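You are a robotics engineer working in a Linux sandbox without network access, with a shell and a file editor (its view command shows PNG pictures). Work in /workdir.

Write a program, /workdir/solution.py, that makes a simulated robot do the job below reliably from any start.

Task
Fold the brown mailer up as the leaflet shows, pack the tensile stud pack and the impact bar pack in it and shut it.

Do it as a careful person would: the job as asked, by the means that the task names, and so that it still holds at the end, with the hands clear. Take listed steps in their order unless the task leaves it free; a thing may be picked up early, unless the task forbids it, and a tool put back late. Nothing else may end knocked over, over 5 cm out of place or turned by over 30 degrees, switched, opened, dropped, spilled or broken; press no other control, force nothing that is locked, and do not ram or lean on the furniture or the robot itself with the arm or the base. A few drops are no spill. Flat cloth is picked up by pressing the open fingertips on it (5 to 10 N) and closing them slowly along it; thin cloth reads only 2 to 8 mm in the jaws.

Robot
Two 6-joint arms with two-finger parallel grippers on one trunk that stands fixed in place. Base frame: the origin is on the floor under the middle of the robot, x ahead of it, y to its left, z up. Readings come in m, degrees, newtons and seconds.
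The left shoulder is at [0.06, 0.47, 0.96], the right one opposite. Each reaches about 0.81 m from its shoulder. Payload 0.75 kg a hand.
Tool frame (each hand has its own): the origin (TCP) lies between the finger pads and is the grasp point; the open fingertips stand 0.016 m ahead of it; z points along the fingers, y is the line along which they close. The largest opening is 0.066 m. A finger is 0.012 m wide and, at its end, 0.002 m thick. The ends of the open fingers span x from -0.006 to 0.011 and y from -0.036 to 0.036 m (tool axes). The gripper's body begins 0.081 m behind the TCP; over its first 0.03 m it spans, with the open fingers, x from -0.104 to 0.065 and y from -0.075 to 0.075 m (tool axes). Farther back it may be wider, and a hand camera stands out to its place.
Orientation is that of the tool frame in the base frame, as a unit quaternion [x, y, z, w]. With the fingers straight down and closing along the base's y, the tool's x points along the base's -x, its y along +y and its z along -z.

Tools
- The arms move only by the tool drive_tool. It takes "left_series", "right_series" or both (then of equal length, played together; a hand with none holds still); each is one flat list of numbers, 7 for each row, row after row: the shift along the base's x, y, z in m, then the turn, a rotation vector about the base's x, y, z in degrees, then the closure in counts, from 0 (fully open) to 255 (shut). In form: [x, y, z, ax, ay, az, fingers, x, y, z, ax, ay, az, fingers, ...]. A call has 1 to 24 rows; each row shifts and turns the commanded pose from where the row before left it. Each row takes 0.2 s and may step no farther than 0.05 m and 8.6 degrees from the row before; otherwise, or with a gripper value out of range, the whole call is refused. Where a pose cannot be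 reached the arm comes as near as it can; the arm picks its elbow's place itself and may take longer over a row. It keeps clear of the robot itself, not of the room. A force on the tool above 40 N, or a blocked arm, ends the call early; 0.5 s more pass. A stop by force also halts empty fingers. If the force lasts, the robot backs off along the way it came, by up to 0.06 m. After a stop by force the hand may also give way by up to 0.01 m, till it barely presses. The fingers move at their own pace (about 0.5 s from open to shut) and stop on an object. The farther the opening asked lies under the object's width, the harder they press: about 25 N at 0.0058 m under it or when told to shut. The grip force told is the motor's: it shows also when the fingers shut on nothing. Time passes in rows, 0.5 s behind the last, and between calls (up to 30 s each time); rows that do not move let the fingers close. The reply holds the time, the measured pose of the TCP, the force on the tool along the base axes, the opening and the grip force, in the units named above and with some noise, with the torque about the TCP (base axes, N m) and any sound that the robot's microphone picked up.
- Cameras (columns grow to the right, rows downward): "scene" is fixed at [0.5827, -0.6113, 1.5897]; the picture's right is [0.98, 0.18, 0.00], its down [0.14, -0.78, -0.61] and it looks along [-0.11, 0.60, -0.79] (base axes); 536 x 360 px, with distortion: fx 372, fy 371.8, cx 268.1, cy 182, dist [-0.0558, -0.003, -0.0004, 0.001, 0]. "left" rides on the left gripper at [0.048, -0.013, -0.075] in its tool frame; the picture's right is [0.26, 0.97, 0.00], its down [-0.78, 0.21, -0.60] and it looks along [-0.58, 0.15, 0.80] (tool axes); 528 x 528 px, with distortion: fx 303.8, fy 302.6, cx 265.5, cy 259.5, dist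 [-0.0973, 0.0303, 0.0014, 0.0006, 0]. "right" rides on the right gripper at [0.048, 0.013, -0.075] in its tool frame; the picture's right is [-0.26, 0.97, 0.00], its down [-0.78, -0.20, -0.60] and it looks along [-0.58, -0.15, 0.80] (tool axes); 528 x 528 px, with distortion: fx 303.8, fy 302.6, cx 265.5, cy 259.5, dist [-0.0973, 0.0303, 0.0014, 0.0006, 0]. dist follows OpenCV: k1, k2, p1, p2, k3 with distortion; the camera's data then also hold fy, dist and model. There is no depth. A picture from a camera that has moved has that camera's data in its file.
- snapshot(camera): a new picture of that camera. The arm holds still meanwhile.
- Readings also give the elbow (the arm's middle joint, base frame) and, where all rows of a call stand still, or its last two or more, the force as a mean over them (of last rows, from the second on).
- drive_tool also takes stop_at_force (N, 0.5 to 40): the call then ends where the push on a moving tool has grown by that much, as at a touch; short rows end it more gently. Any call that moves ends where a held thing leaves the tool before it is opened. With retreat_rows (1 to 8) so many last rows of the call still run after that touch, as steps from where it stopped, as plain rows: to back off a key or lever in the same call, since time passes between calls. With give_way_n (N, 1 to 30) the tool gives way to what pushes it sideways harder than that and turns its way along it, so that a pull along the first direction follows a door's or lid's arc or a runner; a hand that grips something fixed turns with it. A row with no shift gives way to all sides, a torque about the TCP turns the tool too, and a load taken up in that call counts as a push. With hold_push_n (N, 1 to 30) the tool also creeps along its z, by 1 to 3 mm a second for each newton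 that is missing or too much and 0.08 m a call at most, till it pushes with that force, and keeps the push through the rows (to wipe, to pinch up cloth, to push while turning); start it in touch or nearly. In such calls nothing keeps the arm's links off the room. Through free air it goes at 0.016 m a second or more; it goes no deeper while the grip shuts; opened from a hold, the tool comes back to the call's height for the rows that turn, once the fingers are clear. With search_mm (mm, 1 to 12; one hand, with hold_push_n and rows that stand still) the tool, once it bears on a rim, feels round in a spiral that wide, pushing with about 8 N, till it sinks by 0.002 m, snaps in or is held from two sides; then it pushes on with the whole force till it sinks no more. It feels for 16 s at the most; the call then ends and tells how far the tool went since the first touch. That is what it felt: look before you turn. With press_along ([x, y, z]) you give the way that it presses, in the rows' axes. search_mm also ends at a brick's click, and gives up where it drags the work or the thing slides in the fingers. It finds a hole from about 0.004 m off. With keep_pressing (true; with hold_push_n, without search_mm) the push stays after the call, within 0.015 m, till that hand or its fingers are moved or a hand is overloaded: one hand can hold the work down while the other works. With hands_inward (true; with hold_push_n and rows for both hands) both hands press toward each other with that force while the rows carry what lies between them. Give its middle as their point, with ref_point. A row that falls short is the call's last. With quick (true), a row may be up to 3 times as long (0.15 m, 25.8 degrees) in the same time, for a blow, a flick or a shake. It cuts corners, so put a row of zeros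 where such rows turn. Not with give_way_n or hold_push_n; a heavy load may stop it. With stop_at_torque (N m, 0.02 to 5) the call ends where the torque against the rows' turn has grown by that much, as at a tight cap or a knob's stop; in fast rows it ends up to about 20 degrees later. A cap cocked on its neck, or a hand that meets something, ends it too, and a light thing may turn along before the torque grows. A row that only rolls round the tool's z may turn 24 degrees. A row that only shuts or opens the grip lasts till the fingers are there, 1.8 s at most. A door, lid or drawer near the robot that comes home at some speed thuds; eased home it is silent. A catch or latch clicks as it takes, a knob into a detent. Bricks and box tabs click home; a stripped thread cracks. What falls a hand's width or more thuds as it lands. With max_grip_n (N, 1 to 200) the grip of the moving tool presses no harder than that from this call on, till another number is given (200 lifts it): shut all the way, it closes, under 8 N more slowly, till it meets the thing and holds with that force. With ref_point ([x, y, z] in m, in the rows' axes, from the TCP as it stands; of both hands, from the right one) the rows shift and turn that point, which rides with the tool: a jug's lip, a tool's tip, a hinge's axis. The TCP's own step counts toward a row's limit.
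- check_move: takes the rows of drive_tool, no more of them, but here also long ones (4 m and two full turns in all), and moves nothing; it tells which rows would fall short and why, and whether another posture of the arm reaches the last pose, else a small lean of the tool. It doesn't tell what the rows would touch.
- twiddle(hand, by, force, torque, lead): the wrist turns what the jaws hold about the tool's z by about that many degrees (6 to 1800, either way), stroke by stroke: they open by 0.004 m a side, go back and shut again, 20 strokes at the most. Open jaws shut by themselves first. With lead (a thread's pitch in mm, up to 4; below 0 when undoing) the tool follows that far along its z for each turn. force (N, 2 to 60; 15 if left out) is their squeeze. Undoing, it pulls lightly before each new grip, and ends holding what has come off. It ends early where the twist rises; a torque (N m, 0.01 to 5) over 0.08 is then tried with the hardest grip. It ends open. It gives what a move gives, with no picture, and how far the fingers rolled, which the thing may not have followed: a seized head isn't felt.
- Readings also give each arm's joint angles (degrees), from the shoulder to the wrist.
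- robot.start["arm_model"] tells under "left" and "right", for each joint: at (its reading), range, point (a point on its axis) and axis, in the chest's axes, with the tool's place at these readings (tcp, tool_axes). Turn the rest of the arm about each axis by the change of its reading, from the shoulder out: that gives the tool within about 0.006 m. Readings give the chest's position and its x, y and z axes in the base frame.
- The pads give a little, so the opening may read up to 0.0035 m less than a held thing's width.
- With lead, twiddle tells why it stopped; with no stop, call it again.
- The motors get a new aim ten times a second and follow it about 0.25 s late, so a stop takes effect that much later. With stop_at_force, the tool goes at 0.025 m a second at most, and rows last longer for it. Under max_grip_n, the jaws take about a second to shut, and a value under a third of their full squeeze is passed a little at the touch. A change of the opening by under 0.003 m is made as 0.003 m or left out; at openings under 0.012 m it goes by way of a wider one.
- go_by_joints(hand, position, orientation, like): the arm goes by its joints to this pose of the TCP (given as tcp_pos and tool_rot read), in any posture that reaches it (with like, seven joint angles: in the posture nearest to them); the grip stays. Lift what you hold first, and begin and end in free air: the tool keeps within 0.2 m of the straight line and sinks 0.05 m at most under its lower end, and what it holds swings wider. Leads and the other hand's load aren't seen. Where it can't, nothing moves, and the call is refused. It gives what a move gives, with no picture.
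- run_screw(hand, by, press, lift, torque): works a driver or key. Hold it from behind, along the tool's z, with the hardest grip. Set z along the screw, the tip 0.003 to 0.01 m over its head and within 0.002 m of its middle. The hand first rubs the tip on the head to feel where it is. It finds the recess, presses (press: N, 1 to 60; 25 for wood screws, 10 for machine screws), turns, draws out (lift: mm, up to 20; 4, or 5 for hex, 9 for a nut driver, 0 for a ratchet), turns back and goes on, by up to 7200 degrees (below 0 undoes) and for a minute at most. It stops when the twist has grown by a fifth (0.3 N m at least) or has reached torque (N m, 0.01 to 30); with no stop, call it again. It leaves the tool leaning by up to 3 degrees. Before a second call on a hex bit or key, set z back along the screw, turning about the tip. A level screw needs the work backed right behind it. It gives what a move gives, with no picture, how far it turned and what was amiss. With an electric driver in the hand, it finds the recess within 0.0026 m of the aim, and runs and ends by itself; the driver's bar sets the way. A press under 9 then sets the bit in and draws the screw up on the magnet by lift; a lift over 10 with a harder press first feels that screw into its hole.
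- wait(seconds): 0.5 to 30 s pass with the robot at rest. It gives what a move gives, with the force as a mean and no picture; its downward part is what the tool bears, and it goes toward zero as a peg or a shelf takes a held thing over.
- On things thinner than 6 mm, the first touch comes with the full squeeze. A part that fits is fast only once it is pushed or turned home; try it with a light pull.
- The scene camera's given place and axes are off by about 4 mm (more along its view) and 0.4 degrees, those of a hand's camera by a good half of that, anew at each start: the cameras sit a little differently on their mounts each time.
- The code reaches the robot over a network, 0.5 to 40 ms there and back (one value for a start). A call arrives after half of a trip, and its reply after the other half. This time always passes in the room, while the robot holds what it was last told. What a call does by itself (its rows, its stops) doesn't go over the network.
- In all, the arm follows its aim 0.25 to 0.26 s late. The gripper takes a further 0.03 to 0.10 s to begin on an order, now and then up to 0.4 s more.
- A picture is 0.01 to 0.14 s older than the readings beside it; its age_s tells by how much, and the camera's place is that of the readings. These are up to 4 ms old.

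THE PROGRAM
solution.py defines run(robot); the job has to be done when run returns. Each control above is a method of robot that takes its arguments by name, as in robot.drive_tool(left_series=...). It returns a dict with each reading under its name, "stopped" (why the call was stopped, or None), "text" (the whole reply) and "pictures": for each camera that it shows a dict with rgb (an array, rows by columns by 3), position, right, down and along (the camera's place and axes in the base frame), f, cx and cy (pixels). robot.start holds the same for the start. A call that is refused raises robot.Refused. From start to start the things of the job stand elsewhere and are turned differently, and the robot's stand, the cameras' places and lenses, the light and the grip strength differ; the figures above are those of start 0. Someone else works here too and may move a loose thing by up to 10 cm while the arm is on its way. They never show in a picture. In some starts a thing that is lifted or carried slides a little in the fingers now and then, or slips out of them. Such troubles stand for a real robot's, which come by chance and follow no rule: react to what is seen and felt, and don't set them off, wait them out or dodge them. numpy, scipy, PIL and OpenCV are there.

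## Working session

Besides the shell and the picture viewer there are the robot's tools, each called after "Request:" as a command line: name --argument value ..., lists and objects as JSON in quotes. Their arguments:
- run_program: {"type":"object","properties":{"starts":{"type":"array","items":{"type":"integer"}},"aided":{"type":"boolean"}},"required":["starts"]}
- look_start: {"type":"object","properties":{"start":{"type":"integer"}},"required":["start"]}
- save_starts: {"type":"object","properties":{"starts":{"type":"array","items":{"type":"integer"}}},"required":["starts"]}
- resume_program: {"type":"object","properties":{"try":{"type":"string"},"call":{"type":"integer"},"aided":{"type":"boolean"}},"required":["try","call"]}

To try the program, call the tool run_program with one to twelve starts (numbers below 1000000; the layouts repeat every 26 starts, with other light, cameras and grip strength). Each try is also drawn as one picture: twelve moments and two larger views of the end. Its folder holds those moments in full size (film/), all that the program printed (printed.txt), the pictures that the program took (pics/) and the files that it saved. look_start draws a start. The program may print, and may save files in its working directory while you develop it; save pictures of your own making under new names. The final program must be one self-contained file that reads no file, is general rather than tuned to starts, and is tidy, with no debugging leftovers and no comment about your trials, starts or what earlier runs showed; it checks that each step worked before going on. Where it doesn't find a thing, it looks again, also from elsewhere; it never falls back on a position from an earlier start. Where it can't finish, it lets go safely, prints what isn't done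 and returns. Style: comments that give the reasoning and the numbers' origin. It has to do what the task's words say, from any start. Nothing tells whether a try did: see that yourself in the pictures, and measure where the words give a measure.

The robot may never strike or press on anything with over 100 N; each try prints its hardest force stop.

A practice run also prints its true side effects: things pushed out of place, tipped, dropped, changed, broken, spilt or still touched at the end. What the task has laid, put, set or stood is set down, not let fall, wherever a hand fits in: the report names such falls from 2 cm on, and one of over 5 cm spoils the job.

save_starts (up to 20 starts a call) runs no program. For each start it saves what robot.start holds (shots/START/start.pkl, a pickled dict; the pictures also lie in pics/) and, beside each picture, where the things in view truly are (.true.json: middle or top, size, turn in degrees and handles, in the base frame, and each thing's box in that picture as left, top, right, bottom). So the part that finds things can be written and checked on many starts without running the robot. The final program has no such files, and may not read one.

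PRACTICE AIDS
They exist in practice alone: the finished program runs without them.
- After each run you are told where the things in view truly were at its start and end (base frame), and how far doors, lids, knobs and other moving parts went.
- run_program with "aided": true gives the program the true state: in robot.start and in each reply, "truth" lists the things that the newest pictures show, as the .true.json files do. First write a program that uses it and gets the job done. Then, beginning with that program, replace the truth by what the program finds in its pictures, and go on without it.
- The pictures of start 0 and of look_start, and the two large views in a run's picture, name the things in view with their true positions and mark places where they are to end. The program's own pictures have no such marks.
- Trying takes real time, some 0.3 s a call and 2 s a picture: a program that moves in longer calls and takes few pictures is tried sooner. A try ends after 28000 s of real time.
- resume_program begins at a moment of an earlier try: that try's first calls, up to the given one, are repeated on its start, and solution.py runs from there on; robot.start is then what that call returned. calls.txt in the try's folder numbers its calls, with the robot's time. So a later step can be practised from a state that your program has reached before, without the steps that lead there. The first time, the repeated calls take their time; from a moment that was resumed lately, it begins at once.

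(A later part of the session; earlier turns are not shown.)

```bash
cd /workdir/dev; cat geo.py bot.py plan2.py
```

```text
import numpy as np, cv2, pickle, json
from scipy.spatial.transform import Rotation as Rot
from scipy import ndimage
from scipy.optimize import least_squares
np.set_printoptions(precision=2, suppress=True, linewidth=200)
EX,EY,EZ=np.eye(3)
def unit(v):
    v=np.asarray(v,float); return v/np.linalg.norm(v)
def rv(R): return np.degrees(Rot.from_matrix(R).as_rotvec())
def rot(v): return Rot.from_rotvec(np.radians(v)).as_matrix()
def pose(R=np.eye(3),p=(0,0,0)):
    T=np.eye(4); T[:3,:3]=R; T[:3,3]=p; return T
def inv(T): return pose(T[:3,:3].T,-T[:3,:3].T@T[:3,3])
def ap(T,P): return np.asarray(P,float)@T[:3,:3].T+T[:3,3]
def about(p,v):
    R=rot(v); p=np.asarray(p,float); return pose(R,p-R@p)
def frame(z,y):
    z=unit(z); y=np.asarray(y,float); y=unit(y-z*(y@z)); return np.column_stack([np.cross(y,z),y,z])
DOWN=frame([0,0,-1],[0,1,0])

THICK=2.8
def mirror(half): return half+[(-x,y) for x,y in half[::-1]]
def build_panels():
    P={}
    def add(n,parent,hp,d,poly): P[n]=dict(parent=parent,at=np.array([*hp,0.]),axis=np.cross([*d,0.],EZ),out=np.array([*d,0.]),poly=np.array(poly,float))
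    add('base',None,(0,0),(1,0),mirror([(98.3,-61.5),(98.3,61.5)]))
    add('front','base',(0,-61.5),(0,-1),mirror([(95.3,-61.5),(95.3,-120.4),(10.5,-120.4),(9.1,-115.2),(5.3,-111.3)])+[(0,-110)][:0])
    add('back','base',(0,61.5),(0,1),mirror([(95.3,61.5),(95.3,120.6)]))
    add('lid','back',(0,120.6),(0,1),mirror([(87.3,120.6),(87.3,240.1)]))
    add('tuck','lid',(0,240.1),(0,1),mirror([(82.5,240.1),(82.5,270.6),(80.8,279),(76.1,286.2),(68.9,290.9),(60.5,292.6)]))
    for s,k in((-1,'L'),(1,'R')):
        f=lambda poly,t=1:[(s*x,t*y) for x,y in poly]
        ear=[(94.9,64.3),(149,64.3),(152.5,68),(152.5,102.5),(128,116.5),(94.9,118.7)]
        add('fear'+k,'front',(s*94.9,-90),(s,0),f(ear,-1))
        add('bear'+k,'back',(s*94.9,90),(s,0),f(ear))
        add('outer'+k,'base',(s*98.3,0),(s,0),f([(98.3,-63),(157.4,-63),(157.4,63),(98.3,63)]))
        add('top'+k,'outer'+k,(s*157.4,0),(s,0),f([(157.4,-59.7),(164.1,-59.7),(164.1,59.7),(157.4,59.7)]))
        add('inner'+k,'top'+k,(s*164.1,0),(s,0),f([(164.1,-59.7),(221.7,-56.5),(221.7,56.5),(164.1,59.7)]))
        add('wing'+k,'lid',(s*87,180),(s,0),f([(87,123),(100,125),(110,131.5),(120,142.5),(130,157.5),(137.2,173),(137.2,215.8),(87,233.7)]))
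    return P
PANELS=build_panels(); NAMES=list(PANELS); HINGES=NAMES[1:]
SLOTS=[np.array([(s*89.6,t*19.6),(s*93.7,t*19.6),(s*93.7,t*44.8),(s*89.6,t*44.8)]) for s in(-1,1) for t in(-1,1)]
def panel_poses(B,ang):
    T={'base':B}
    for n in HINGES:
        p=PANELS[n]; T[n]=T[p['parent']]@about(p['at'],p['axis']*ang.get(n,0.))
    return T
class Cam:
    def __init__(s,pic):
        s.rgb=pic['rgb']; R=np.column_stack([pic['right'],pic['down'],pic['along']]); U,_,V=np.linalg.svd(R)
        s.T0=pose(U@V,np.array(pic['position'])*1000); s.T=s.T0.copy()
        s.K=np.array([[pic['f'],0,pic['cx']],[0,pic.get('fy',pic['f']),pic['cy']],[0,0,1.]]); s.dist=np.array(pic.get('dist',np.zeros(5)),float)
    def px(s,P):
        Q=ap(inv(s.T),P); z=np.maximum(Q[...,2],1e-3); x=Q[...,0]/z; y=Q[...,1]/z; r=x*x+y*y; k1,k2,p1,p2,k3=s.dist
        r=np.minimum(r,2.5); g=1+k1*r+k2*r*r+k3*r**3
        return np.stack([s.K[0,0]*(x*g+2*p1*x*y+p2*(r+2*x*x))+s.K[0,2],s.K[1,1]*(y*g+p1*(r+2*y*y)+2*p2*x*y)+s.K[1,2]],-1)
    def rays(s,uv):
        q=cv2.undistortPoints(np.asarray(uv,float).reshape(-1,1,2),s.K,s.dist).reshape(-1,2)
        return np.c_[q,np.ones(len(q))]@s.T[:3,:3].T
def flat_samples(step=5.):
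    out=[]
    def free(m,n,me):
        q=m+n*1.2
        return not any(cv2.pointPolygonTest(p['poly'].astype(np.float32),tuple(q),True)>-3 for k,p in PANELS.items() if k!=me)
    for name,p in PANELS.items():
        poly=p['poly']; sg=np.sign(cv2.contourArea(poly.astype(np.float32),True))
        for a,b in zip(poly,np.roll(poly,-1,0)):
            L=np.linalg.norm(b-a); t=(b-a)/L; n=sg*np.array([t[1],-t[0]]); k=max(1,int(L/step))
            for u in (np.arange(k)+.5)/k:
                m=a+u*(b-a)
                if free(m,n,name) and not(name[:5]=='inner' and abs(n[0])>.9 and 18<abs(m[1])<47): out.append((*m,*n))
    for poly in SLOTS:
        sg=-np.sign(cv2.contourArea(poly.astype(np.float32),True))
        for a,b in zip(poly,np.roll(poly,-1,0)):
            L=np.linalg.norm(b-a); t=(b-a)/L; n=sg*np.array([t[1],-t[0]]); k=max(1,int(L/step))
            for u in (np.arange(k)+.5)/k: out.append((*(a+u*(b-a)),*n))
    return np.array(out)
FLAT=flat_samples()
def samp(im,uv): return cv2.remap(im,uv[...,0].astype(np.float32),uv[...,1].astype(np.float32),cv2.INTER_LINEAR,borderMode=cv2.BORDER_REPLICATE)
def fit_flat(c,B,ranges=(40,30,20,12,8,5,3,3),dbg=None):
    im=cv2.GaussianBlur(c.rgb.astype(np.float32),(0,0),0.7); S=im.sum(2)
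    red=(im[...,0]-0.5*im[...,1]-0.5*im[...,2]); card=red/(S/3+8)
    h,w=S.shape
    for rg in ranges:
        N=np.c_[FLAT[:,2:],0*FLAT[:,0]]@B[:3,:3].T; P=ap(B,np.c_[FLAT[:,:2],0*FLAT[:,0]])
        side=np.einsum('ij,ij->i',c.T[:3,3]-P,N)>0
        P=P+np.where(side,-1,1)[:,None]*THICK/2*B[:3,2]
        u=c.px(P); t=c.px(P+np.cross(N,B[:3,2]))-u; t/=np.linalg.norm(t,axis=1)[:,None]; n=np.c_[t[:,1],-t[:,0]]
        n*=np.sign(np.einsum('ij,ij->i',c.px(P+N)-u,n))[:,None]
        o=np.arange(-rg-3,rg+3.01,.5); U=u[:,None]+o[None,:,None]*n[:,None]
        pc=samp(card,U); pr=samp(red if rg<6 else card,U); ps=samp(S,U)
        g=pr[:,:-2]-pr[:,2:]; ok=(pc[:,:-12]>0.17)&(pc[:,12:]<0.1)&(ps[:,12:]>0.28*ps[:,:-12])
        g=g[:,5:-5]*ok; k=g.argmax(1); i=np.arange(len(k)); kk=np.clip(k,1,g.shape[1]-2)
        gw=np.stack([g[i,kk-1],g[i,kk],g[i,kk+1]],1); d=o[6:-6][kk]+.5*np.clip((gw[:,0]-gw[:,2])/(2*(gw[:,0]-2*gw[:,1]+gw[:,2])-1e-9),-1,1)
        good=(g[i,k]>0)&(u>4).all(1)&(u[:,0]<w-5)&(u[:,1]<h-5)
        Pg,ng,tg=P[good],n[good],u[good]+d[good,None]*n[good]; T=c.T.copy()
        def res(x):
            c.T=pose(rot(x[3:])@T[:3,:3],T[:3,3]+x[:3])
            return np.r_[np.einsum('ij,ij->i',c.px(Pg)-tg,ng),(c.T[:3,3]-c.T0[:3,3])/10*rg/5,rv(c.T[:3,:3]@c.T0[:3,:3].T)/4*rg/5]
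        r=least_squares(res,np.zeros(6),loss='cauchy',f_scale=max(.5,rg/6)); e=res(r.x)[:-6]
    if dbg is not None:
        v=c.rgb[:,:,::-1].copy()
        for q in np.clip(c.px(P),-9,999): cv2.circle(v,(int(round(q[0])),int(round(q[1]))),0,(255,0,0),-1)
        for q,ee in zip(tg,e): cv2.circle(v,(int(round(q[0])),int(round(q[1]))),1,(0,255,0) if abs(ee)<1 else (0,0,255),-1)
        dbg.append(v)
    return (abs(e)<1).sum(),np.median(abs(e)),(P[good],ng,tg,e,good)
class Chain:
    def __init__(s,m,chest=(0,0,960.)):
        j=[0,1,3,4,5,6]; s.at=np.array(m['at'])[j]; s.lim=np.array(m['range'])[j]
        s.pt=np.array(m['point'])[j]*1000+chest; s.ax=np.array([unit(m['axis'][k]) for k in j])
        U,_,V=np.linalg.svd(np.array(m['tool_axes']).T); s.T0=pose(U@V,np.array(m['tcp'])*1000+chest)
    def fk(s,q,full=False):
        T=np.eye(4); pts=[]; axs=[]
        for p,a,d in zip(s.pt,s.ax,q-s.at):
            pts.append(ap(T,p)); axs.append(T[:3,:3]@a); T=T@about(p,a*d)
        return (T@s.T0,np.array(pts),np.array(axs)) if full else T@s.T0
    def jac(s,q):
        T,p,a=s.fk(q,True); return T,np.vstack([np.cross(a,T[:3,3]-p).T*np.pi/180,a.T])
    def ik(s,T,q):
        q=np.array(q,float)
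        for _ in range(60):
            A,J=s.jac(q); e=np.r_[(T-A)[:3,3],rv(T[:3,:3]@A[:3,:3].T)]
            if abs(e).max()<1e-3: break
            d=np.linalg.solve(J.T@J+1e-4*np.eye(6),J.T@e); q+=d/max(1,abs(d).max()/15)
        return q,abs(e).max()
    def grav(s,q):
        T,p,a=s.fk(q,True); u=unit(p[2]-p[1])
        L=[(p[1]+226*u-24*np.cross(a[1],u),.8,1),(p[2]+(p[4]-p[2])*.49,1.11,2),(ap(T,[0,0,-106]),1.12,5)]
        return sum(np.einsum('ij,ij->i',np.cross(c-p,-EZ*9.81e-3*m),a)*(np.arange(6)<=last) for c,m,last in L)
HANDS=('left','right'); JI=[0,1,3,4,5,6]
SHORT={'front wall':'front','back wall':'back','lid':'lid','tuck flap':'tuck'}
for s_,k_ in(('left','L'),('right','R')):
    SHORT.update({s_+' front ear':'fear'+k_,s_+' back ear':'bear'+k_,s_+' outer wall':'outer'+k_,s_+' wall top':'top'+k_,s_+' inner wall':'inner'+k_,s_+' lid wing':'wing'+k_})
TIP=np.array([4.5,0,16.]); DELTA=np.array([.2,.85,.55,.25,.15,.4])
KP=np.array([1.45,4.6,4.3,.5,1.25,.2])
SH={'left':np.array([60,470,960.]),'right':np.array([60,-470,960.])}
LOGF=open('log.txt','w')
def log(*a): print(*a,file=LOGF,flush=True)
def interp(A,B,u): return pose(rot(rv(B[:3,:3]@A[:3,:3].T)*u)@A[:3,:3],A[:3,3]+u*(B-A)[:3,3])
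def at(p,z,y,tip=TIP):
    R=frame(z,y); return pose(R,np.asarray(p,float)-R@tip)
def dirn(az,el):
    a,e=np.radians([az,el]); return np.array([np.cos(a)*np.cos(e),np.sin(a)*np.cos(e),-np.sin(e)])
def cnt(w): return float(np.clip(255*(1-w/66),0,255))
def hor(az): return dirn(az,0)
SAG=np.array([0,.118,.132,.36,.36,0]); F0=np.array([.305,.219,.391,.111,.096,.324]); F1=np.array([0,.4,.11,.3,.26,0])
class Stop(Exception): pass
class Arm:
    pt=TIP
    def __init__(s,h,st):
        s.h=h; s.ch=Chain(st['arm_model'][h]); s.off=np.zeros(6); s.s=np.zeros(6); s.read(st)
        s.cmd=s.Tr.copy(); s.qd=s.q.copy(); s.qc=s.q.copy(); s.g=0; s.HE=inv(s.Tr)@Cam(st['pictures'][h]).T0; s.he=np.eye(4)
        s.x=np.c_[np.zeros(6),np.ones(6)]; s.P=np.tile(np.diag([.2**2,.15**2]),(6,1,1)); s.f=np.zeros(3); s.qh=s.q.copy(); s.run=np.zeros(6); s.way=0.; s.fr=F0
    def read(s,r):
        h=s.h; s.Tr=pose(Rot.from_quat(r[h+'_tool_rot']).as_matrix(),np.array(r[h+'_tcp_pos'])*1000)
        q=np.array(r[h+'_joint angles'])[JI]; A,J=s.ch.jac(q); W=np.array([10,10,10,15,15,15.])
        e=np.r_[(s.Tr-A)[:3,3],rv(s.Tr[:3,:3]@A[:3,:3].T)]*W; J=J*W[:,None]
        s.q=q+np.linalg.solve(J.T@J+900*np.eye(6),J.T@e); s.F=np.array(r[h+'_contact_force']); s.w=r[h+'_grip_width']*1000
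    @property
    def T(s): return s.ch.fk(s.q+s.off)
    @property
    def width(s): return 66*(1-s.g/255)
    @property
    def goal(s): return s.ch.fk(s.qd+s.off)
    @property
    def force(s):
        T,p,a=s.ch.fk(s.q+s.off,True); J=np.cross(a,ap(T,s.pt)-p)/1000; W=1/(KP*np.array([.15,.5,.4,.3,.25,.3]))
        return s.f+np.linalg.lstsq(J*W[:,None],KP*(s.qd-s.q)*W,rcond=None)[0]
    def row(s,T):
        q,e=s.ch.ik(T,s.qd+s.off); q=q-s.off
        if e>.5 or (q<s.ch.lim[:,0]+1).any() or (q>s.ch.lim[:,1]-1).any(): raise RuntimeError(f'{s.h} unreachable {T[:3,3]} {q} {e}')
        return s.rowq(q)
    def rowq(s,q):
        d=q-s.qh; mv=abs(d)>[.03,.03,.04,.1,.1,.2]; sg=np.where(mv,np.sign(d),s.s)
        s.run=np.where(sg==s.s,s.run,0)+abs(d)*mv; s.s=sg; s.qh=np.where(mv,q,s.qh); s.way+=abs(q-s.qd)[:5].max(); s.qd=q; return s.send()
    def send(s):
        T,p,a=s.ch.fk(s.qd+s.off,True); push=np.einsum('ij,j->i',np.cross(a,ap(T,s.pt)-p),s.f)/1000/KP
        sag=-SAG*s.ch.grav(s.qd+s.off); s.fr=s.s*(F0+F1*abs(sag+push*SAG*KP))
        s.qc=s.qd+sag+s.x[:,0]+s.fr*s.x[:,1]+push; C=s.ch.fk(s.qc); r=[*((C-s.cmd)[:3,3]/1000),*rv(C[:3,:3]@s.cmd[:3,:3].T),s.g]; s.cmd=C; return r
    def learn(s):
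        A,G=s.T,s.goal; e=np.linalg.norm(ap(A,TIP)-ap(G,TIP)); er=np.linalg.norm(rv(A[:3,:3]@G[:3,:3].T))
        if e>4 or er>1.8: log('resync',s.h,round(e,1),round(er,1)); s.cmd=s.ch.fk(s.qc+s.q-s.qd); s.qh=s.q.copy(); s.run*=0; return
        s.P[:,0,0]+=min(s.way,60)*.0005+.0002; s.way=0.
        for j in np.where(s.run>.3)[0]:
            H=np.array([1,s.fr[j]]); K=s.P[j]@H/(H@s.P[j]@H+[.09,.1,.15,.2,.17,.22][j]**2); s.x[j]+=K*np.clip(s.qd[j]-s.q[j],-.8,.8); s.P[j]-=np.outer(K,H@s.P[j])
        s.qh=s.q.copy(); s.run*=0
class Bot:
    holder=None; things={}; clicks=0
    def __init__(s,robot,state=None):
        s.r=robot; s.truth={}; s.ang={}; s.shots=[]; s.hist=[]; s.errs=[]; s.n=0; s.states={}
        if state:
            s.A,s.n,s.truth,s.ang,s.B0,s.holder,more=(*state,None,None)[:7]
            if more: surroundings(s,*more[:2]); s.packs=[Pack(*p) for p in more[2]]
        else: s.A={h:Arm(h,robot.start) for h in HANDS}
        s.L,s.R=s.A['left'],s.A['right']; s.take(robot.start,0)
    def take(s,r,n=1):
        s.n+=n
        if 'left_tcp_pos' in r:
            for a in s.A.values(): a.read(r)
        s.fresh=[]
        for t in r.get('truth',[]):
            s.truth[t['name']]=t; k=SHORT.get(t['name'][13:])
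            if k: s.ang[k]=t['now']; s.fresh.append(k)
        odd=[l for l in r['text'].split('\n') if not any(k in l for k in('stops so far','time:','_tcp_pos','_tool_rot','_contact_force','_mean force','_ft_torque','_grip_','_joint angles','_elbow','joints allow','chest ','taken'))]
        s.clicks+=sum(l.count('click') for l in r['text'].split('\n') if l.startswith('heard'))
        if odd and n: log('  ODD',s.n,odd)
        return r
    def mark(s,name):
        s.states[name]=pickle.dumps(([dict(vars(a),ch=vars(a.ch)) for a in s.A.values()],s.n,s.truth,s.ang,s.B0,s.holder,hasattr(s,'mat') and (s.mat,s.board,[(p.name,p.size,p.T) for p in s.packs]))); pickle.dump(s.states,open('states.pkl','wb')); log('MARK',name,'call',s.n)
    @staticmethod
    def restore(robot,run,name):
        D,*rest=pickle.loads(pickle.load(open(f'/workdir/runs/{run}/states.pkl','rb'))[name]); A={}
        for d in D:
            a=Arm.__new__(Arm); vars(a).update(d); a.ch=Chain.__new__(Chain); vars(a.ch).update(d['ch']); A[a.h]=a
        return Bot(robot,(A,*rest))
    def B(s):
        m=s.truth['brown mailer']; c=np.array(m['centre'])*1000+[0,0,.4]; return pose(rot([0,0,m['yaw']]),c)
    def snap(s,c):
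        r=s.take(s.r.snapshot(camera=c)); cam=Cam(r['pictures'][c])
        if c in s.A: a=s.A[c]; cam.q=a.q.copy(); cam.T=a.T@a.he@a.HE
        return cam
    def drive(s,rows,**kw):
        A=np.array(list(rows.values()),float); k=np.maximum(np.linalg.norm(A[...,:3],axis=2)/.049,np.linalg.norm(A[...,3:6],axis=2)/8.5).max(0).astype(int)+1
        A[...,:6]/=k[:,None]; rows=dict(zip(rows,np.repeat(A,k,1))); n=k.sum()
        for i in range(0,n,24):
            r=s.take(s.r.drive_tool(**{h+'_series':[float(x) for row in rr[i:i+24] for x in row] for h,rr in rows.items()},**kw))
            if 'out of reach' in r['text']: raise Stop()
            if r['stopped']:
                log('STOP',s.n,r['stopped'])
                if 'held thing' in r['stopped']:
                    for h in rows: a=s.A[h]; a.qd=a.q.copy(); a.qh=a.q.copy(); a.run*=0; a.send()
                    return r
                for a in s.A.values(): a.cmd=a.Tr.copy(); a.qd=a.q.copy(); a.qh=a.q.copy(); a.f=np.zeros(3); a.run*=0
                raise Stop()
        for h in rows: a=s.A[h]; s.hist.append((s.n,h,a.qc.copy(),a.qd.copy(),a.q.copy(),a.s.copy()))
        return r
    def go(s,left=None,right=None,v=150.,w=30.,hold=0,g={},free=True,**kw):
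        P={h:[t if isinstance(t,tuple) else (t,None,None) for t in (T if isinstance(T,list) else [T])] for h,T in(('left',left),('right',right)) if T is not None}
        m=max(len(p) for p in P.values()); P={h:p+[p[-1]]*(m-len(p)) for h,p in P.items()}; rows={h:[] for h in P}
        for h in P: s.A[h].g=g.get(h,s.A[h].g)
        for k in range(m):
            S={h:s.A[h].goal for h in P}
            n=max(1,*[int(np.ceil(max(np.linalg.norm(ap(P[h][k][0],TIP)-ap(S[h],TIP))/v,np.linalg.norm(rv(P[h][k][0][:3,:3]@S[h][:3,:3].T))/w)*5-1e-6)) for h in P])
            for h in P:
                a=s.A[h]; T,f,wd=P[h][k]; f0,g0=a.f,a.g; E=pose(p=a.pt)
                for u in (np.arange(n)+1)/n:
                    if f is not None: a.f=f0+u*(s.B0[:3,:3]@np.array(f,float)-f0)
                    if wd is not None: a.g=g0+u*(cnt(wd)-g0)
                    rows[h].append(a.row(interp(S[h]@E,T@E,u)@inv(E)))
                    if s.holder and s.holder[0] not in P:
                        o=s.A[s.holder[0]]; o.f=-EZ*s.holder[1]-.7*a.f*[1,1,0]; rows.setdefault(o.h,[]).append(o.send())
        for h in rows: rows[h]+=[[0]*6+[s.A[h].g]]*hold
        r=s.drive(rows,**kw)
        if free:
            for h in P: a=s.A[h]; s.errs.append(ap(a.T,TIP)-ap(a.goal,TIP)); a.learn()
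        return r
    def settle(s,*hands,tol=1.2,n=3):
        for _ in range(n):
            H=[h for h in hands if np.linalg.norm(ap(s.A[h].T,TIP)-ap(s.A[h].goal,TIP))>tol]
            if not H: break
            s.drive({h:[s.A[h].rowq(s.A[h].qd)] for h in H})
            for h in H: a=s.A[h]; a.run+=.3*(a.run>0); a.learn()
    def sync(s,h):
        a=s.A[h]; T=pose(p=[0,0,10])@a.Tr; s.take(s.r.go_by_joints(hand=h,position=[float(x) for x in T[:3,3]/1000],orientation=[float(x) for x in Rot.from_matrix(T[:3,:3]).as_quat()]))
        a.cmd=T; a.qd=a.q.copy(); a.qh=a.q.copy()
    def press(s,h,f,n=3):
        a=s.A[h]; f0=a.f; rows=[]
        for k in range(n): a.f=f0+(s.B0[:3,:3]@np.array(f,float)-f0)*(k+1)/n; rows.append(a.send())
        return s.drive({h:rows})
    def grip(s,h,g,n=3,**kw):
        s.A[h].g=g; return s.drive({h:[[0]*6+[g]]*n},**kw)
    def tip(s,h,tip=None): return ap(inv(s.B0)@s.A[h].T,s.A[h].pt if tip is None else tip)
    def say(s,tag,*names,hands=HANDS):
        m=s.truth['brown mailer']; d=ap(inv(s.B0),np.array(m['centre'])*1000)
        log(s.n,tag,*[f'{h[0]} tip {s.tip(h).round(1)} err {(s.tip(h)-ap(inv(s.B0)@s.A[h].goal,s.A[h].pt)).round(1)} P {(s.B0[:3,:3].T@s.A[h].force).round(1)}' for h in hands],'raw',*[round(np.linalg.norm(a.F)) for a in s.A.values()],'box',d.round(0),m['yaw'],m['tilt'],*[f"{n}={s.ang.get(n)}{'' if n in s.fresh else '?'}" for n in names])
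    def calibrate(s,h,views):
        a=s.A[h]; B=s.B0; D=[]
        for T in views:
            s.go(**{h:T},hold=3); c=s.snap(h); n,e,(P,ng,tg,ee,_)=fit_flat(c,B); k=abs(ee)<1.2
            log('cal',h,n,round(e,2),a.q.round(0))
            if n>60 and e<.45: D.append((c,P[k],ng[k],tg[k]))
            def res(x):
                o=[]
                for c,P,n,t in D:
                    c.T=a.ch.fk(c.q+x[:6])@pose(rot(x[9:12]),x[6:9])@a.HE; o.append(np.einsum('ij,ij->i',c.px(P)-t,n))
                return np.r_[np.concatenate(o)/3,x[:6]/[1,1,1,3,3,3],x[6:9]/1.5,x[9:12]/.2]
            if D:
                r=least_squares(res,np.zeros(12)); a.off=r.x[:6]; a.he=pose(rot(r.x[9:]),r.x[6:9]); log('  ',r.x,'rms',(3*r.fun[:-12].std()).round(2))
def calib_views(b,h):
    B=b.B0; out=[]
    for pb,tilt,lean,roll in ([((20,10,200),0,0,0),((40,0,130),-10,20,40),((20,-30,130),15,-20,-30),((-20,40,110),25,5,-70)] if h=='left' else [((0,-30,200),10,0,0),((0,-70,130),30,20,50),((30,-60,130),30,-20,-50),((0,-30,130),35,5,80)]):
        p=ap(B,pb); d=unit((p-SH[h])*[1,1,0]); side=np.cross(EZ,d)
        for t in range(tilt,70,5):
            T=pose(rot(-side*t+d*lean)@frame(-EZ,side)@rot([0,0,roll]),p); q,e=b.A[h].ch.ik(T,[50,30,70,0,60,0])
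            if e<.1 and q[2]>40: break
        out.append(T)
    return out
PARK={'left':pose(DOWN,[330,300,1020]),'right':pose(DOWN,[330,-300,1020])}
def begin(robot):
    b=Bot(robot); b.B0=b.B(); b.sync('left'); b.sync('right'); b.go(**PARK)
    for h in HANDS: b.calibrate(h,calib_views(b,h)); b.go(**{h:PARK[h]})
    b.snap('scene'); b.mark('cal'); return b
def spin(axis,deg):
    K=np.cross(np.eye(3),axis); t=np.radians(deg)[...,None,None]; return np.eye(3)+np.sin(t)*K+(1-np.cos(t))*(K@K)
def arc(c,r,th,out,up=EZ,off=0.):
    t=np.radians(th); e=np.cos(t)*out+np.sin(t)*up; n=np.sin(t)*out-np.cos(t)*up; return np.asarray(c,float)+r*e+off*n
def place(x,y,yaw): return pose(rot([0,0,yaw]),[x,y,741.4])
class Reach:
    def __init__(s,ch):
        T,p,a=ch.fk(np.zeros(6),True); s.ch=ch; s.S=p[1]; s.a=a; s.R0=T[:3,:3]; s.w=ap(inv(T),p[4]); s.er=np.cross(a[1],EZ)
        s.L=np.linalg.norm([p[2]-p[1],p[4]-p[2]],axis=1); s.p0=[np.arctan2(-d[2],d@s.er) for d in(p[2]-p[1],p[4]-p[2])]
        s.E=np.column_stack([a[3],a[4],np.cross(a[3],a[4])])
    def __call__(s,T):
        W=T[:,:3,:3]@s.w+T[:,:3,3]; d=W-s.S; x,y=d@s.er,d@s.a[1]; az=np.degrees(np.arctan2(y,x)); r=np.hypot(x,y); D=np.hypot(r,d[:,2]); l1,l2=s.L
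        pit=np.arctan2(-d[:,2],r); p1=pit-np.arccos(np.clip((D*D+l1*l1-l2*l2)/(2*D*l1),-1,1)); p2=pit+np.arccos(np.clip((D*D+l2*l2-l1*l1)/(2*D*l2),-1,1))
        q2=np.degrees(p1-s.p0[0]); q23=np.degrees(p2-s.p0[1]); A=spin(EZ,az); M=s.E.T@np.swapaxes(A@spin(s.a[1],q23),1,2)@T[:,:3,:3]@s.R0.T@s.E
        q=np.column_stack([az*s.a[0][2],q2,q23-q2,*np.degrees([np.arctan2(M[:,1,0],-M[:,2,0]),np.arccos(np.clip(M[:,0,0],-1,1)),np.arctan2(M[:,0,1],M[:,0,2])])])
        elbow=s.S+l1*(np.cos(p1)[:,None]*(A@s.er)-np.sin(p1)[:,None]*EZ)
        return q,W,elbow,l1+l2-D
FINGER=np.array([(4.5,1.5,12,4),(4.5,4,-2,9),(2,9,-22,15),(-12,13,-46,15),(12,13,-46,15),(0,13,-66,20)],float)
BODY=np.array([(0,y,-88,24) for y in(-56,-20,20,56)]+[(48,0,-77,22),(-45,0,-108,30),(-78,0,-108,30),(0,0,-120,34),(0,0,-160,36),(0,0,-200,36)],float)
FOREARM=np.array([.17,.34,.5,.67,.84,1]); RAD=np.r_[FINGER[:,3],FINGER[:,3],BODY[:,3],[32]*6]; NF=2*len(FINGER)
BOXES=np.array([(0,0,-87.5,25,75,12.5),(45,0,-77,20,28,15),(-64.5,0,-110,39.5,28,29.5),(0,0,-165,32,36,65)],np.float32)
CORNERS=np.array([(x,y,16.) for x in(0,9.5) for y in(-2,2)])
def balls(a,T,w):
    q,W,E,slack=Reach(a.ch)(T); F=FINGER[:,:3]+[0,w/2,0]; C=np.vstack([F,F*[1,-1,1],BODY[:,:3]])
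    return np.concatenate([C@np.swapaxes(T[:,:3,:3],1,2)+T[:,None,:3,3],W[:,None]+(E-W)[:,None]*FOREARM[:,None]],1),q,slack
def gap_box(P,T,half,rad=RAD):
    d=abs((P-T[:3,3])@T[:3,:3])-half; return np.linalg.norm(np.maximum(d,0),axis=-1)+np.minimum(d.max(-1),0)-rad
def hand_gaps(T,w,P):
    """least distances of the points P from the fingers and from the gripper's body, for each pose"""
    if not len(P): return np.full((2,len(T)),99.)
    P=P[np.linalg.norm(P-T[:,:3,3].mean(0),axis=1)<290]
    if not len(P): return np.full((2,len(T)),99.)
    R=T[:,:3,:3].astype(np.float32); P=(P-T[0,:3,3]).astype(np.float32); o=np.einsum('ni,nij->jn',T[:,:3,3]-T[0,:3,3],T[:,:3,:3]).astype(np.float32)
    x,y,z=[R[:,:,k]@P.T-o[k][:,None] for k in range(3)]; y=abs(y); t=y-np.float32(w/2); a=16-z; f=np.maximum(-t,-a)
    for g in((t-2-.39*a)/1.073,(x-10-.27*a)/1.036,(-x-.5-.42*a)/1.085,np.maximum(t,abs(x))-27,a-97): np.maximum(f,g,out=f)
    body=np.min([np.maximum(np.maximum(abs(x-c[0])-c[3],y-c[4]),abs(z-c[2])-c[5]).min(1) for c in BOXES],0)
    return np.array([f.min(1),body])
def panel_points(poly,step=7.,grid=16.):
    P=[a+(b-a)*u for a,b in zip(poly,np.roll(poly,-1,0)) for u in np.arange(0,1,1/np.ceil(np.linalg.norm(b-a)/step))]; lo,hi=poly.min(0),poly.max(0)
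    P+=[(x,y) for x in np.arange(lo[0]+grid/2,hi[0],grid) for y in np.arange(lo[1]+grid/2,hi[1],grid) if cv2.pointPolygonTest(poly.astype(np.float32),(x,y),True)>4]
    return np.c_[P,np.zeros(len(P))]
CLOUD={n:panel_points(p['poly']) for n,p in PANELS.items()}
def card(B,ang,names=HINGES):
    T=panel_poses(np.eye(4),ang); P=np.vstack([np.zeros((0,3))]+[ap(T[n],CLOUD[n]) for n in names]); return ap(B,P[P[:,2]>4])
PLATE=(pose(p=[30,0,810]),np.array([150,600,20.]))
EASY=dict(reach=30,limit=12,wrist=20,plate=25,table=15,things=25,hands=35,body=25,finger=9,touch=12)
def penalty(m): return sum(10*(np.maximum(1-v/EASY[k],0))**2+100*(v<0) for k,v in m.items())
def margins(b,h,T,w,cloud,touch=(),avoid=None,keep=None,things=None):
    a=b.A[h]; P,q,slack=balls(a,T,w); lim=a.ch.lim; qq=q-a.off
    m=dict(reach=slack-12,limit=np.minimum(qq-lim[:,0],lim[:,1]-qq).min(1)-3,wrist=q[:,4]-10,plate=gap_box(P,*PLATE).min(1)-3,table=(P[:,NF:,2]-RAD[NF:]).min(1)-b.B0[2,3])
    things=list(b.things.values()) if things is None else things
    if things: m['things']=np.min([gap_box(P,*t).min(1) for t in things],0)
    k=np.arange(len(T))
    def prune(n):
        nonlocal k,m,P
        if keep is not None and len(k)>n: i=np.argsort(penalty(m)+keep[k])[:n]; k=k[i]; P=P[i]; m={n_:v[i] for n_,v in m.items()}
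    prune(1500)
    if avoid is None: o=b.A[OTHER[h]]; avoid=swept(o,[(o.goal,o.width)])
    if len(avoid):
        Q=P.reshape(-1,3); d=np.sqrt(np.maximum((Q*Q).sum(1)[:,None]+(avoid[:,:3]**2).sum(1)-2*Q@avoid[:,:3].T,0))-avoid[:,3]; m['hands']=(d.min(1).reshape(len(P),-1)-RAD).min(1)
    prune(900); f,body=hand_gaps(T[k],w,cloud)-1.4; ft,bt=hand_gaps(T[k],w,touch)-1.4
    m.update(finger=f,body=np.minimum(body,bt)-2,touch=ft+12)
    return m,q[k],k
OTHER=dict(left='right',right='left')
def swept(a,poses):
    S=np.vstack([np.c_[balls(a,T[None],w)[0][0],RAD] for T,w in poses]); return S[np.unique(np.round(S/[14,14,14,6]),axis=0,return_index=True)[1]]
def all_orientations(top=72,step=9,roll=15):
    R=[]
    for l in range(0,top+1,step):
        n=max(1,round(360*np.sin(np.radians(l))/step))
        for az in np.arange(n)*360/n: R.append(rot(hor(az+90)*l)@spin(EZ,np.arange(0,360,roll))@DOWN)
    return np.concatenate(R)
ANY=all_orientations()
def tilted(out,lean,side,flip): return rot(np.cross(EZ,out)*lean)@rot(out*side)@frame(-EZ,out*flip)
class At:
    """one waypoint with its choice of tool orientations, in the box frame"""
    def __init__(s,p,R=ANY,w=0.,pt=TIP,n=None,cost=0.,ang={},touch=(),skip=(),back=0.,f=(0,0,0),things=None,B=None):
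        s.R=R=np.asarray(R); s.w=w; s.ang=ang; s.touch=touch; s.skip=skip; s.f=np.asarray(f,float); s.things=things; s.cost=cost+np.zeros(len(R)); s.pt=np.broadcast_to(np.asarray(pt,float),(len(R),3))
        s.p=np.asarray(p,float)-back*R[:,:,2]
        if n is not None: s.p=s.p-np.outer((np.einsum('nij,kj,i->nk',R,CORNERS-TIP,n)).max(1),n)
        s.T=np.tile(np.eye(4),(len(R),1,1)); s.T[:,:3,:3]=R; s.T[:,:3,3]=s.p-np.einsum('nij,nj->ni',R,s.pt); s.B=B
class Way:
    """the chosen pose of a waypoint"""
    def __init__(s,at,i,B): s.T=B@at.T[i]; s.R=at.R[i]; s.p=at.p[i]; s.pt=at.pt[i]; s.w=at.w; s.f=at.f; s.ang=at.ang; s.i=i
def plan(b,h,S,tag='',avoid=None,extra=(),turn=30.,stiff=1.,strict=True,same=False):
    """the chain of orientations through the waypoints S that keeps best clear and turns least"""
    def scene(s):
        B=b.B0 if s.B is None else s.B; ang={**b.ang,**s.ang}; names=[n for n in HINGES if n not in s.touch and n not in s.skip]
        M=b.B0 if B is I4 else B; return B,np.vstack([card(M,ang,names),*extra]),card(M,ang,s.touch)
    C=[scene(s) for s in S]; L=[]; picks=[]
    if same:
        bound=sum(penalty(margins(b,h,B@s.T,s.w,(),(),(),None,s.things)[0])+s.cost for s,(B,_,_) in zip(S,C)); order=np.argsort(bound); total=np.inf
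        for k in np.array_split(order,len(order)//400+1):
            if bound[k[0]]>=min(total,150) and picks: break
            M=[margins(b,h,B@s.T[k],s.w,cloud,touch,avoid,None,s.things) for s,(B,cloud,touch) in zip(S,C)]; c=sum(penalty(m)+s.cost[k] for s,(m,_,_) in zip(S,M))+sum(200*(abs(u[1]-v[1]).max(1)>60) for u,v in zip(M,M[1:])); i=c.argmin()
            if c[i]<total: total=c[i]; picks=[(k[i],q[i],{n:v[i] for n,v in m.items()}) for m,q,_ in M]
    else:
        for s,(B,cloud,touch) in zip(S,C):
            m,q,k=margins(b,h,B@s.T,s.w,cloud,touch,avoid,s.cost,s.things); c=penalty(m)+s.cost[k]; R=s.R[k].reshape(-1,9); prev=None
            if L:
                c0,q0,R0=L[-1][:3]; d=np.degrees(np.arccos(np.clip((R@R0.T-1)/2,-1,1))); dq=np.max([abs(q[:,j,None]-q0[:,j]) for j in(3,5)],0)
                t=c0+200*(dq>60)+stiff*(d/12)**2+(dq/40)**2+200*(d>turn); prev=t.argmin(1); c=c+t.min(1)
            L.append((c,q,R,prev,k,m))
        i=L[-1][0].argmin(); total=L[-1][0][i]
        for c,q,R,prev,k,m in L[::-1]:
            picks.insert(0,(k[i],q[i],{n:v[i] for n,v in m.items()})); i=i if prev is None else prev[i]
    out=[]; low={}
    for s,(B,_,_),(i,q,m) in zip(S,C,picks):
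        out.append(Way(s,i,B)); out[-1].q=q; out[-1].low={n:round(v) for n,v in m.items() if v<EASY[n]*.6}
        for n,v in m.items(): low[n]=min(low.get(n,99),v)
    b.last=total; b.low={k:round(v) for k,v in low.items() if v<EASY[k]*.6}
    if tag: log('plan',tag,h,round(total),b.low)
    if strict and total>=100+10*len(S): raise Stop()
    return out
def travel(b,h,T,w=None,v=45.,extra=()):
    a=b.A[h]; rc=Reach(a.ch); q0=a.qd+a.off; q1=a.ch.ik(T,rc(T[None])[0][0])[0]; cloud=np.vstack([card(b.B0,b.ang),*extra]); w0=a.width; w=w0 if w is None else w; best=None
    def lifted(T,z,pull):
        p=T[:3,3]; return rc(pose(T[:3,:3],p+[0,0,z]+pull*unit((SH[h]-p)*[1,1,0]))[None])[0][0]
    for cost,z,pull in((0,0,0),(1,60,0),(2,60,80),(2.5,130,40),(3,130,140),(4,200,120),(4.5,60,200),(5,260,200)):
        K=[q0,q1] if z==0 else [q0,lifted(a.goal,z,pull),lifted(T,z,pull),q1]; Q=[]
        for qa,qb in zip(K,K[1:]):
            n=int(np.ceil((abs(qb-qa)*[1.9,1.9,1.5,1.2,1.2,1]).max()/(v/5)*1.3+1e-6)); Q+=list(qa+(qb-qa)*((np.arange(n)+1)/n)[:,None])
        m,*_=margins(b,h,np.array([a.ch.fk(q) for q in Q]),max(w,w0),cloud); m['body']=np.minimum(m['body'],m.pop('finger')); m['floor']=0*m['body']; del m['floor']; c=penalty(m).max()+cost
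        if not best or c<best[0]: best=(c,Q,m)
        if best[0]<=cost+.5: break
    if best[0]>8: log('travel',h,{k:round(x.min()) for k,x in best[2].items() if x.min()<EASY[k]*.6})
    a.g=cnt(w); rows=[]
    for q in best[1]:
        q=q-a.off; A,C=a.ch.fk(a.qd),a.ch.fk(q); n=int(max(np.linalg.norm((A-C)[:3,3])/40,np.linalg.norm(rv(A[:3,:3].T@C[:3,:3]))/7))+1; qa=a.qd
        rows+=[a.rowq(qa+(q-qa)*(k+1)/n) for k in range(n)]
    b.drive({h:rows}); a.learn()
```

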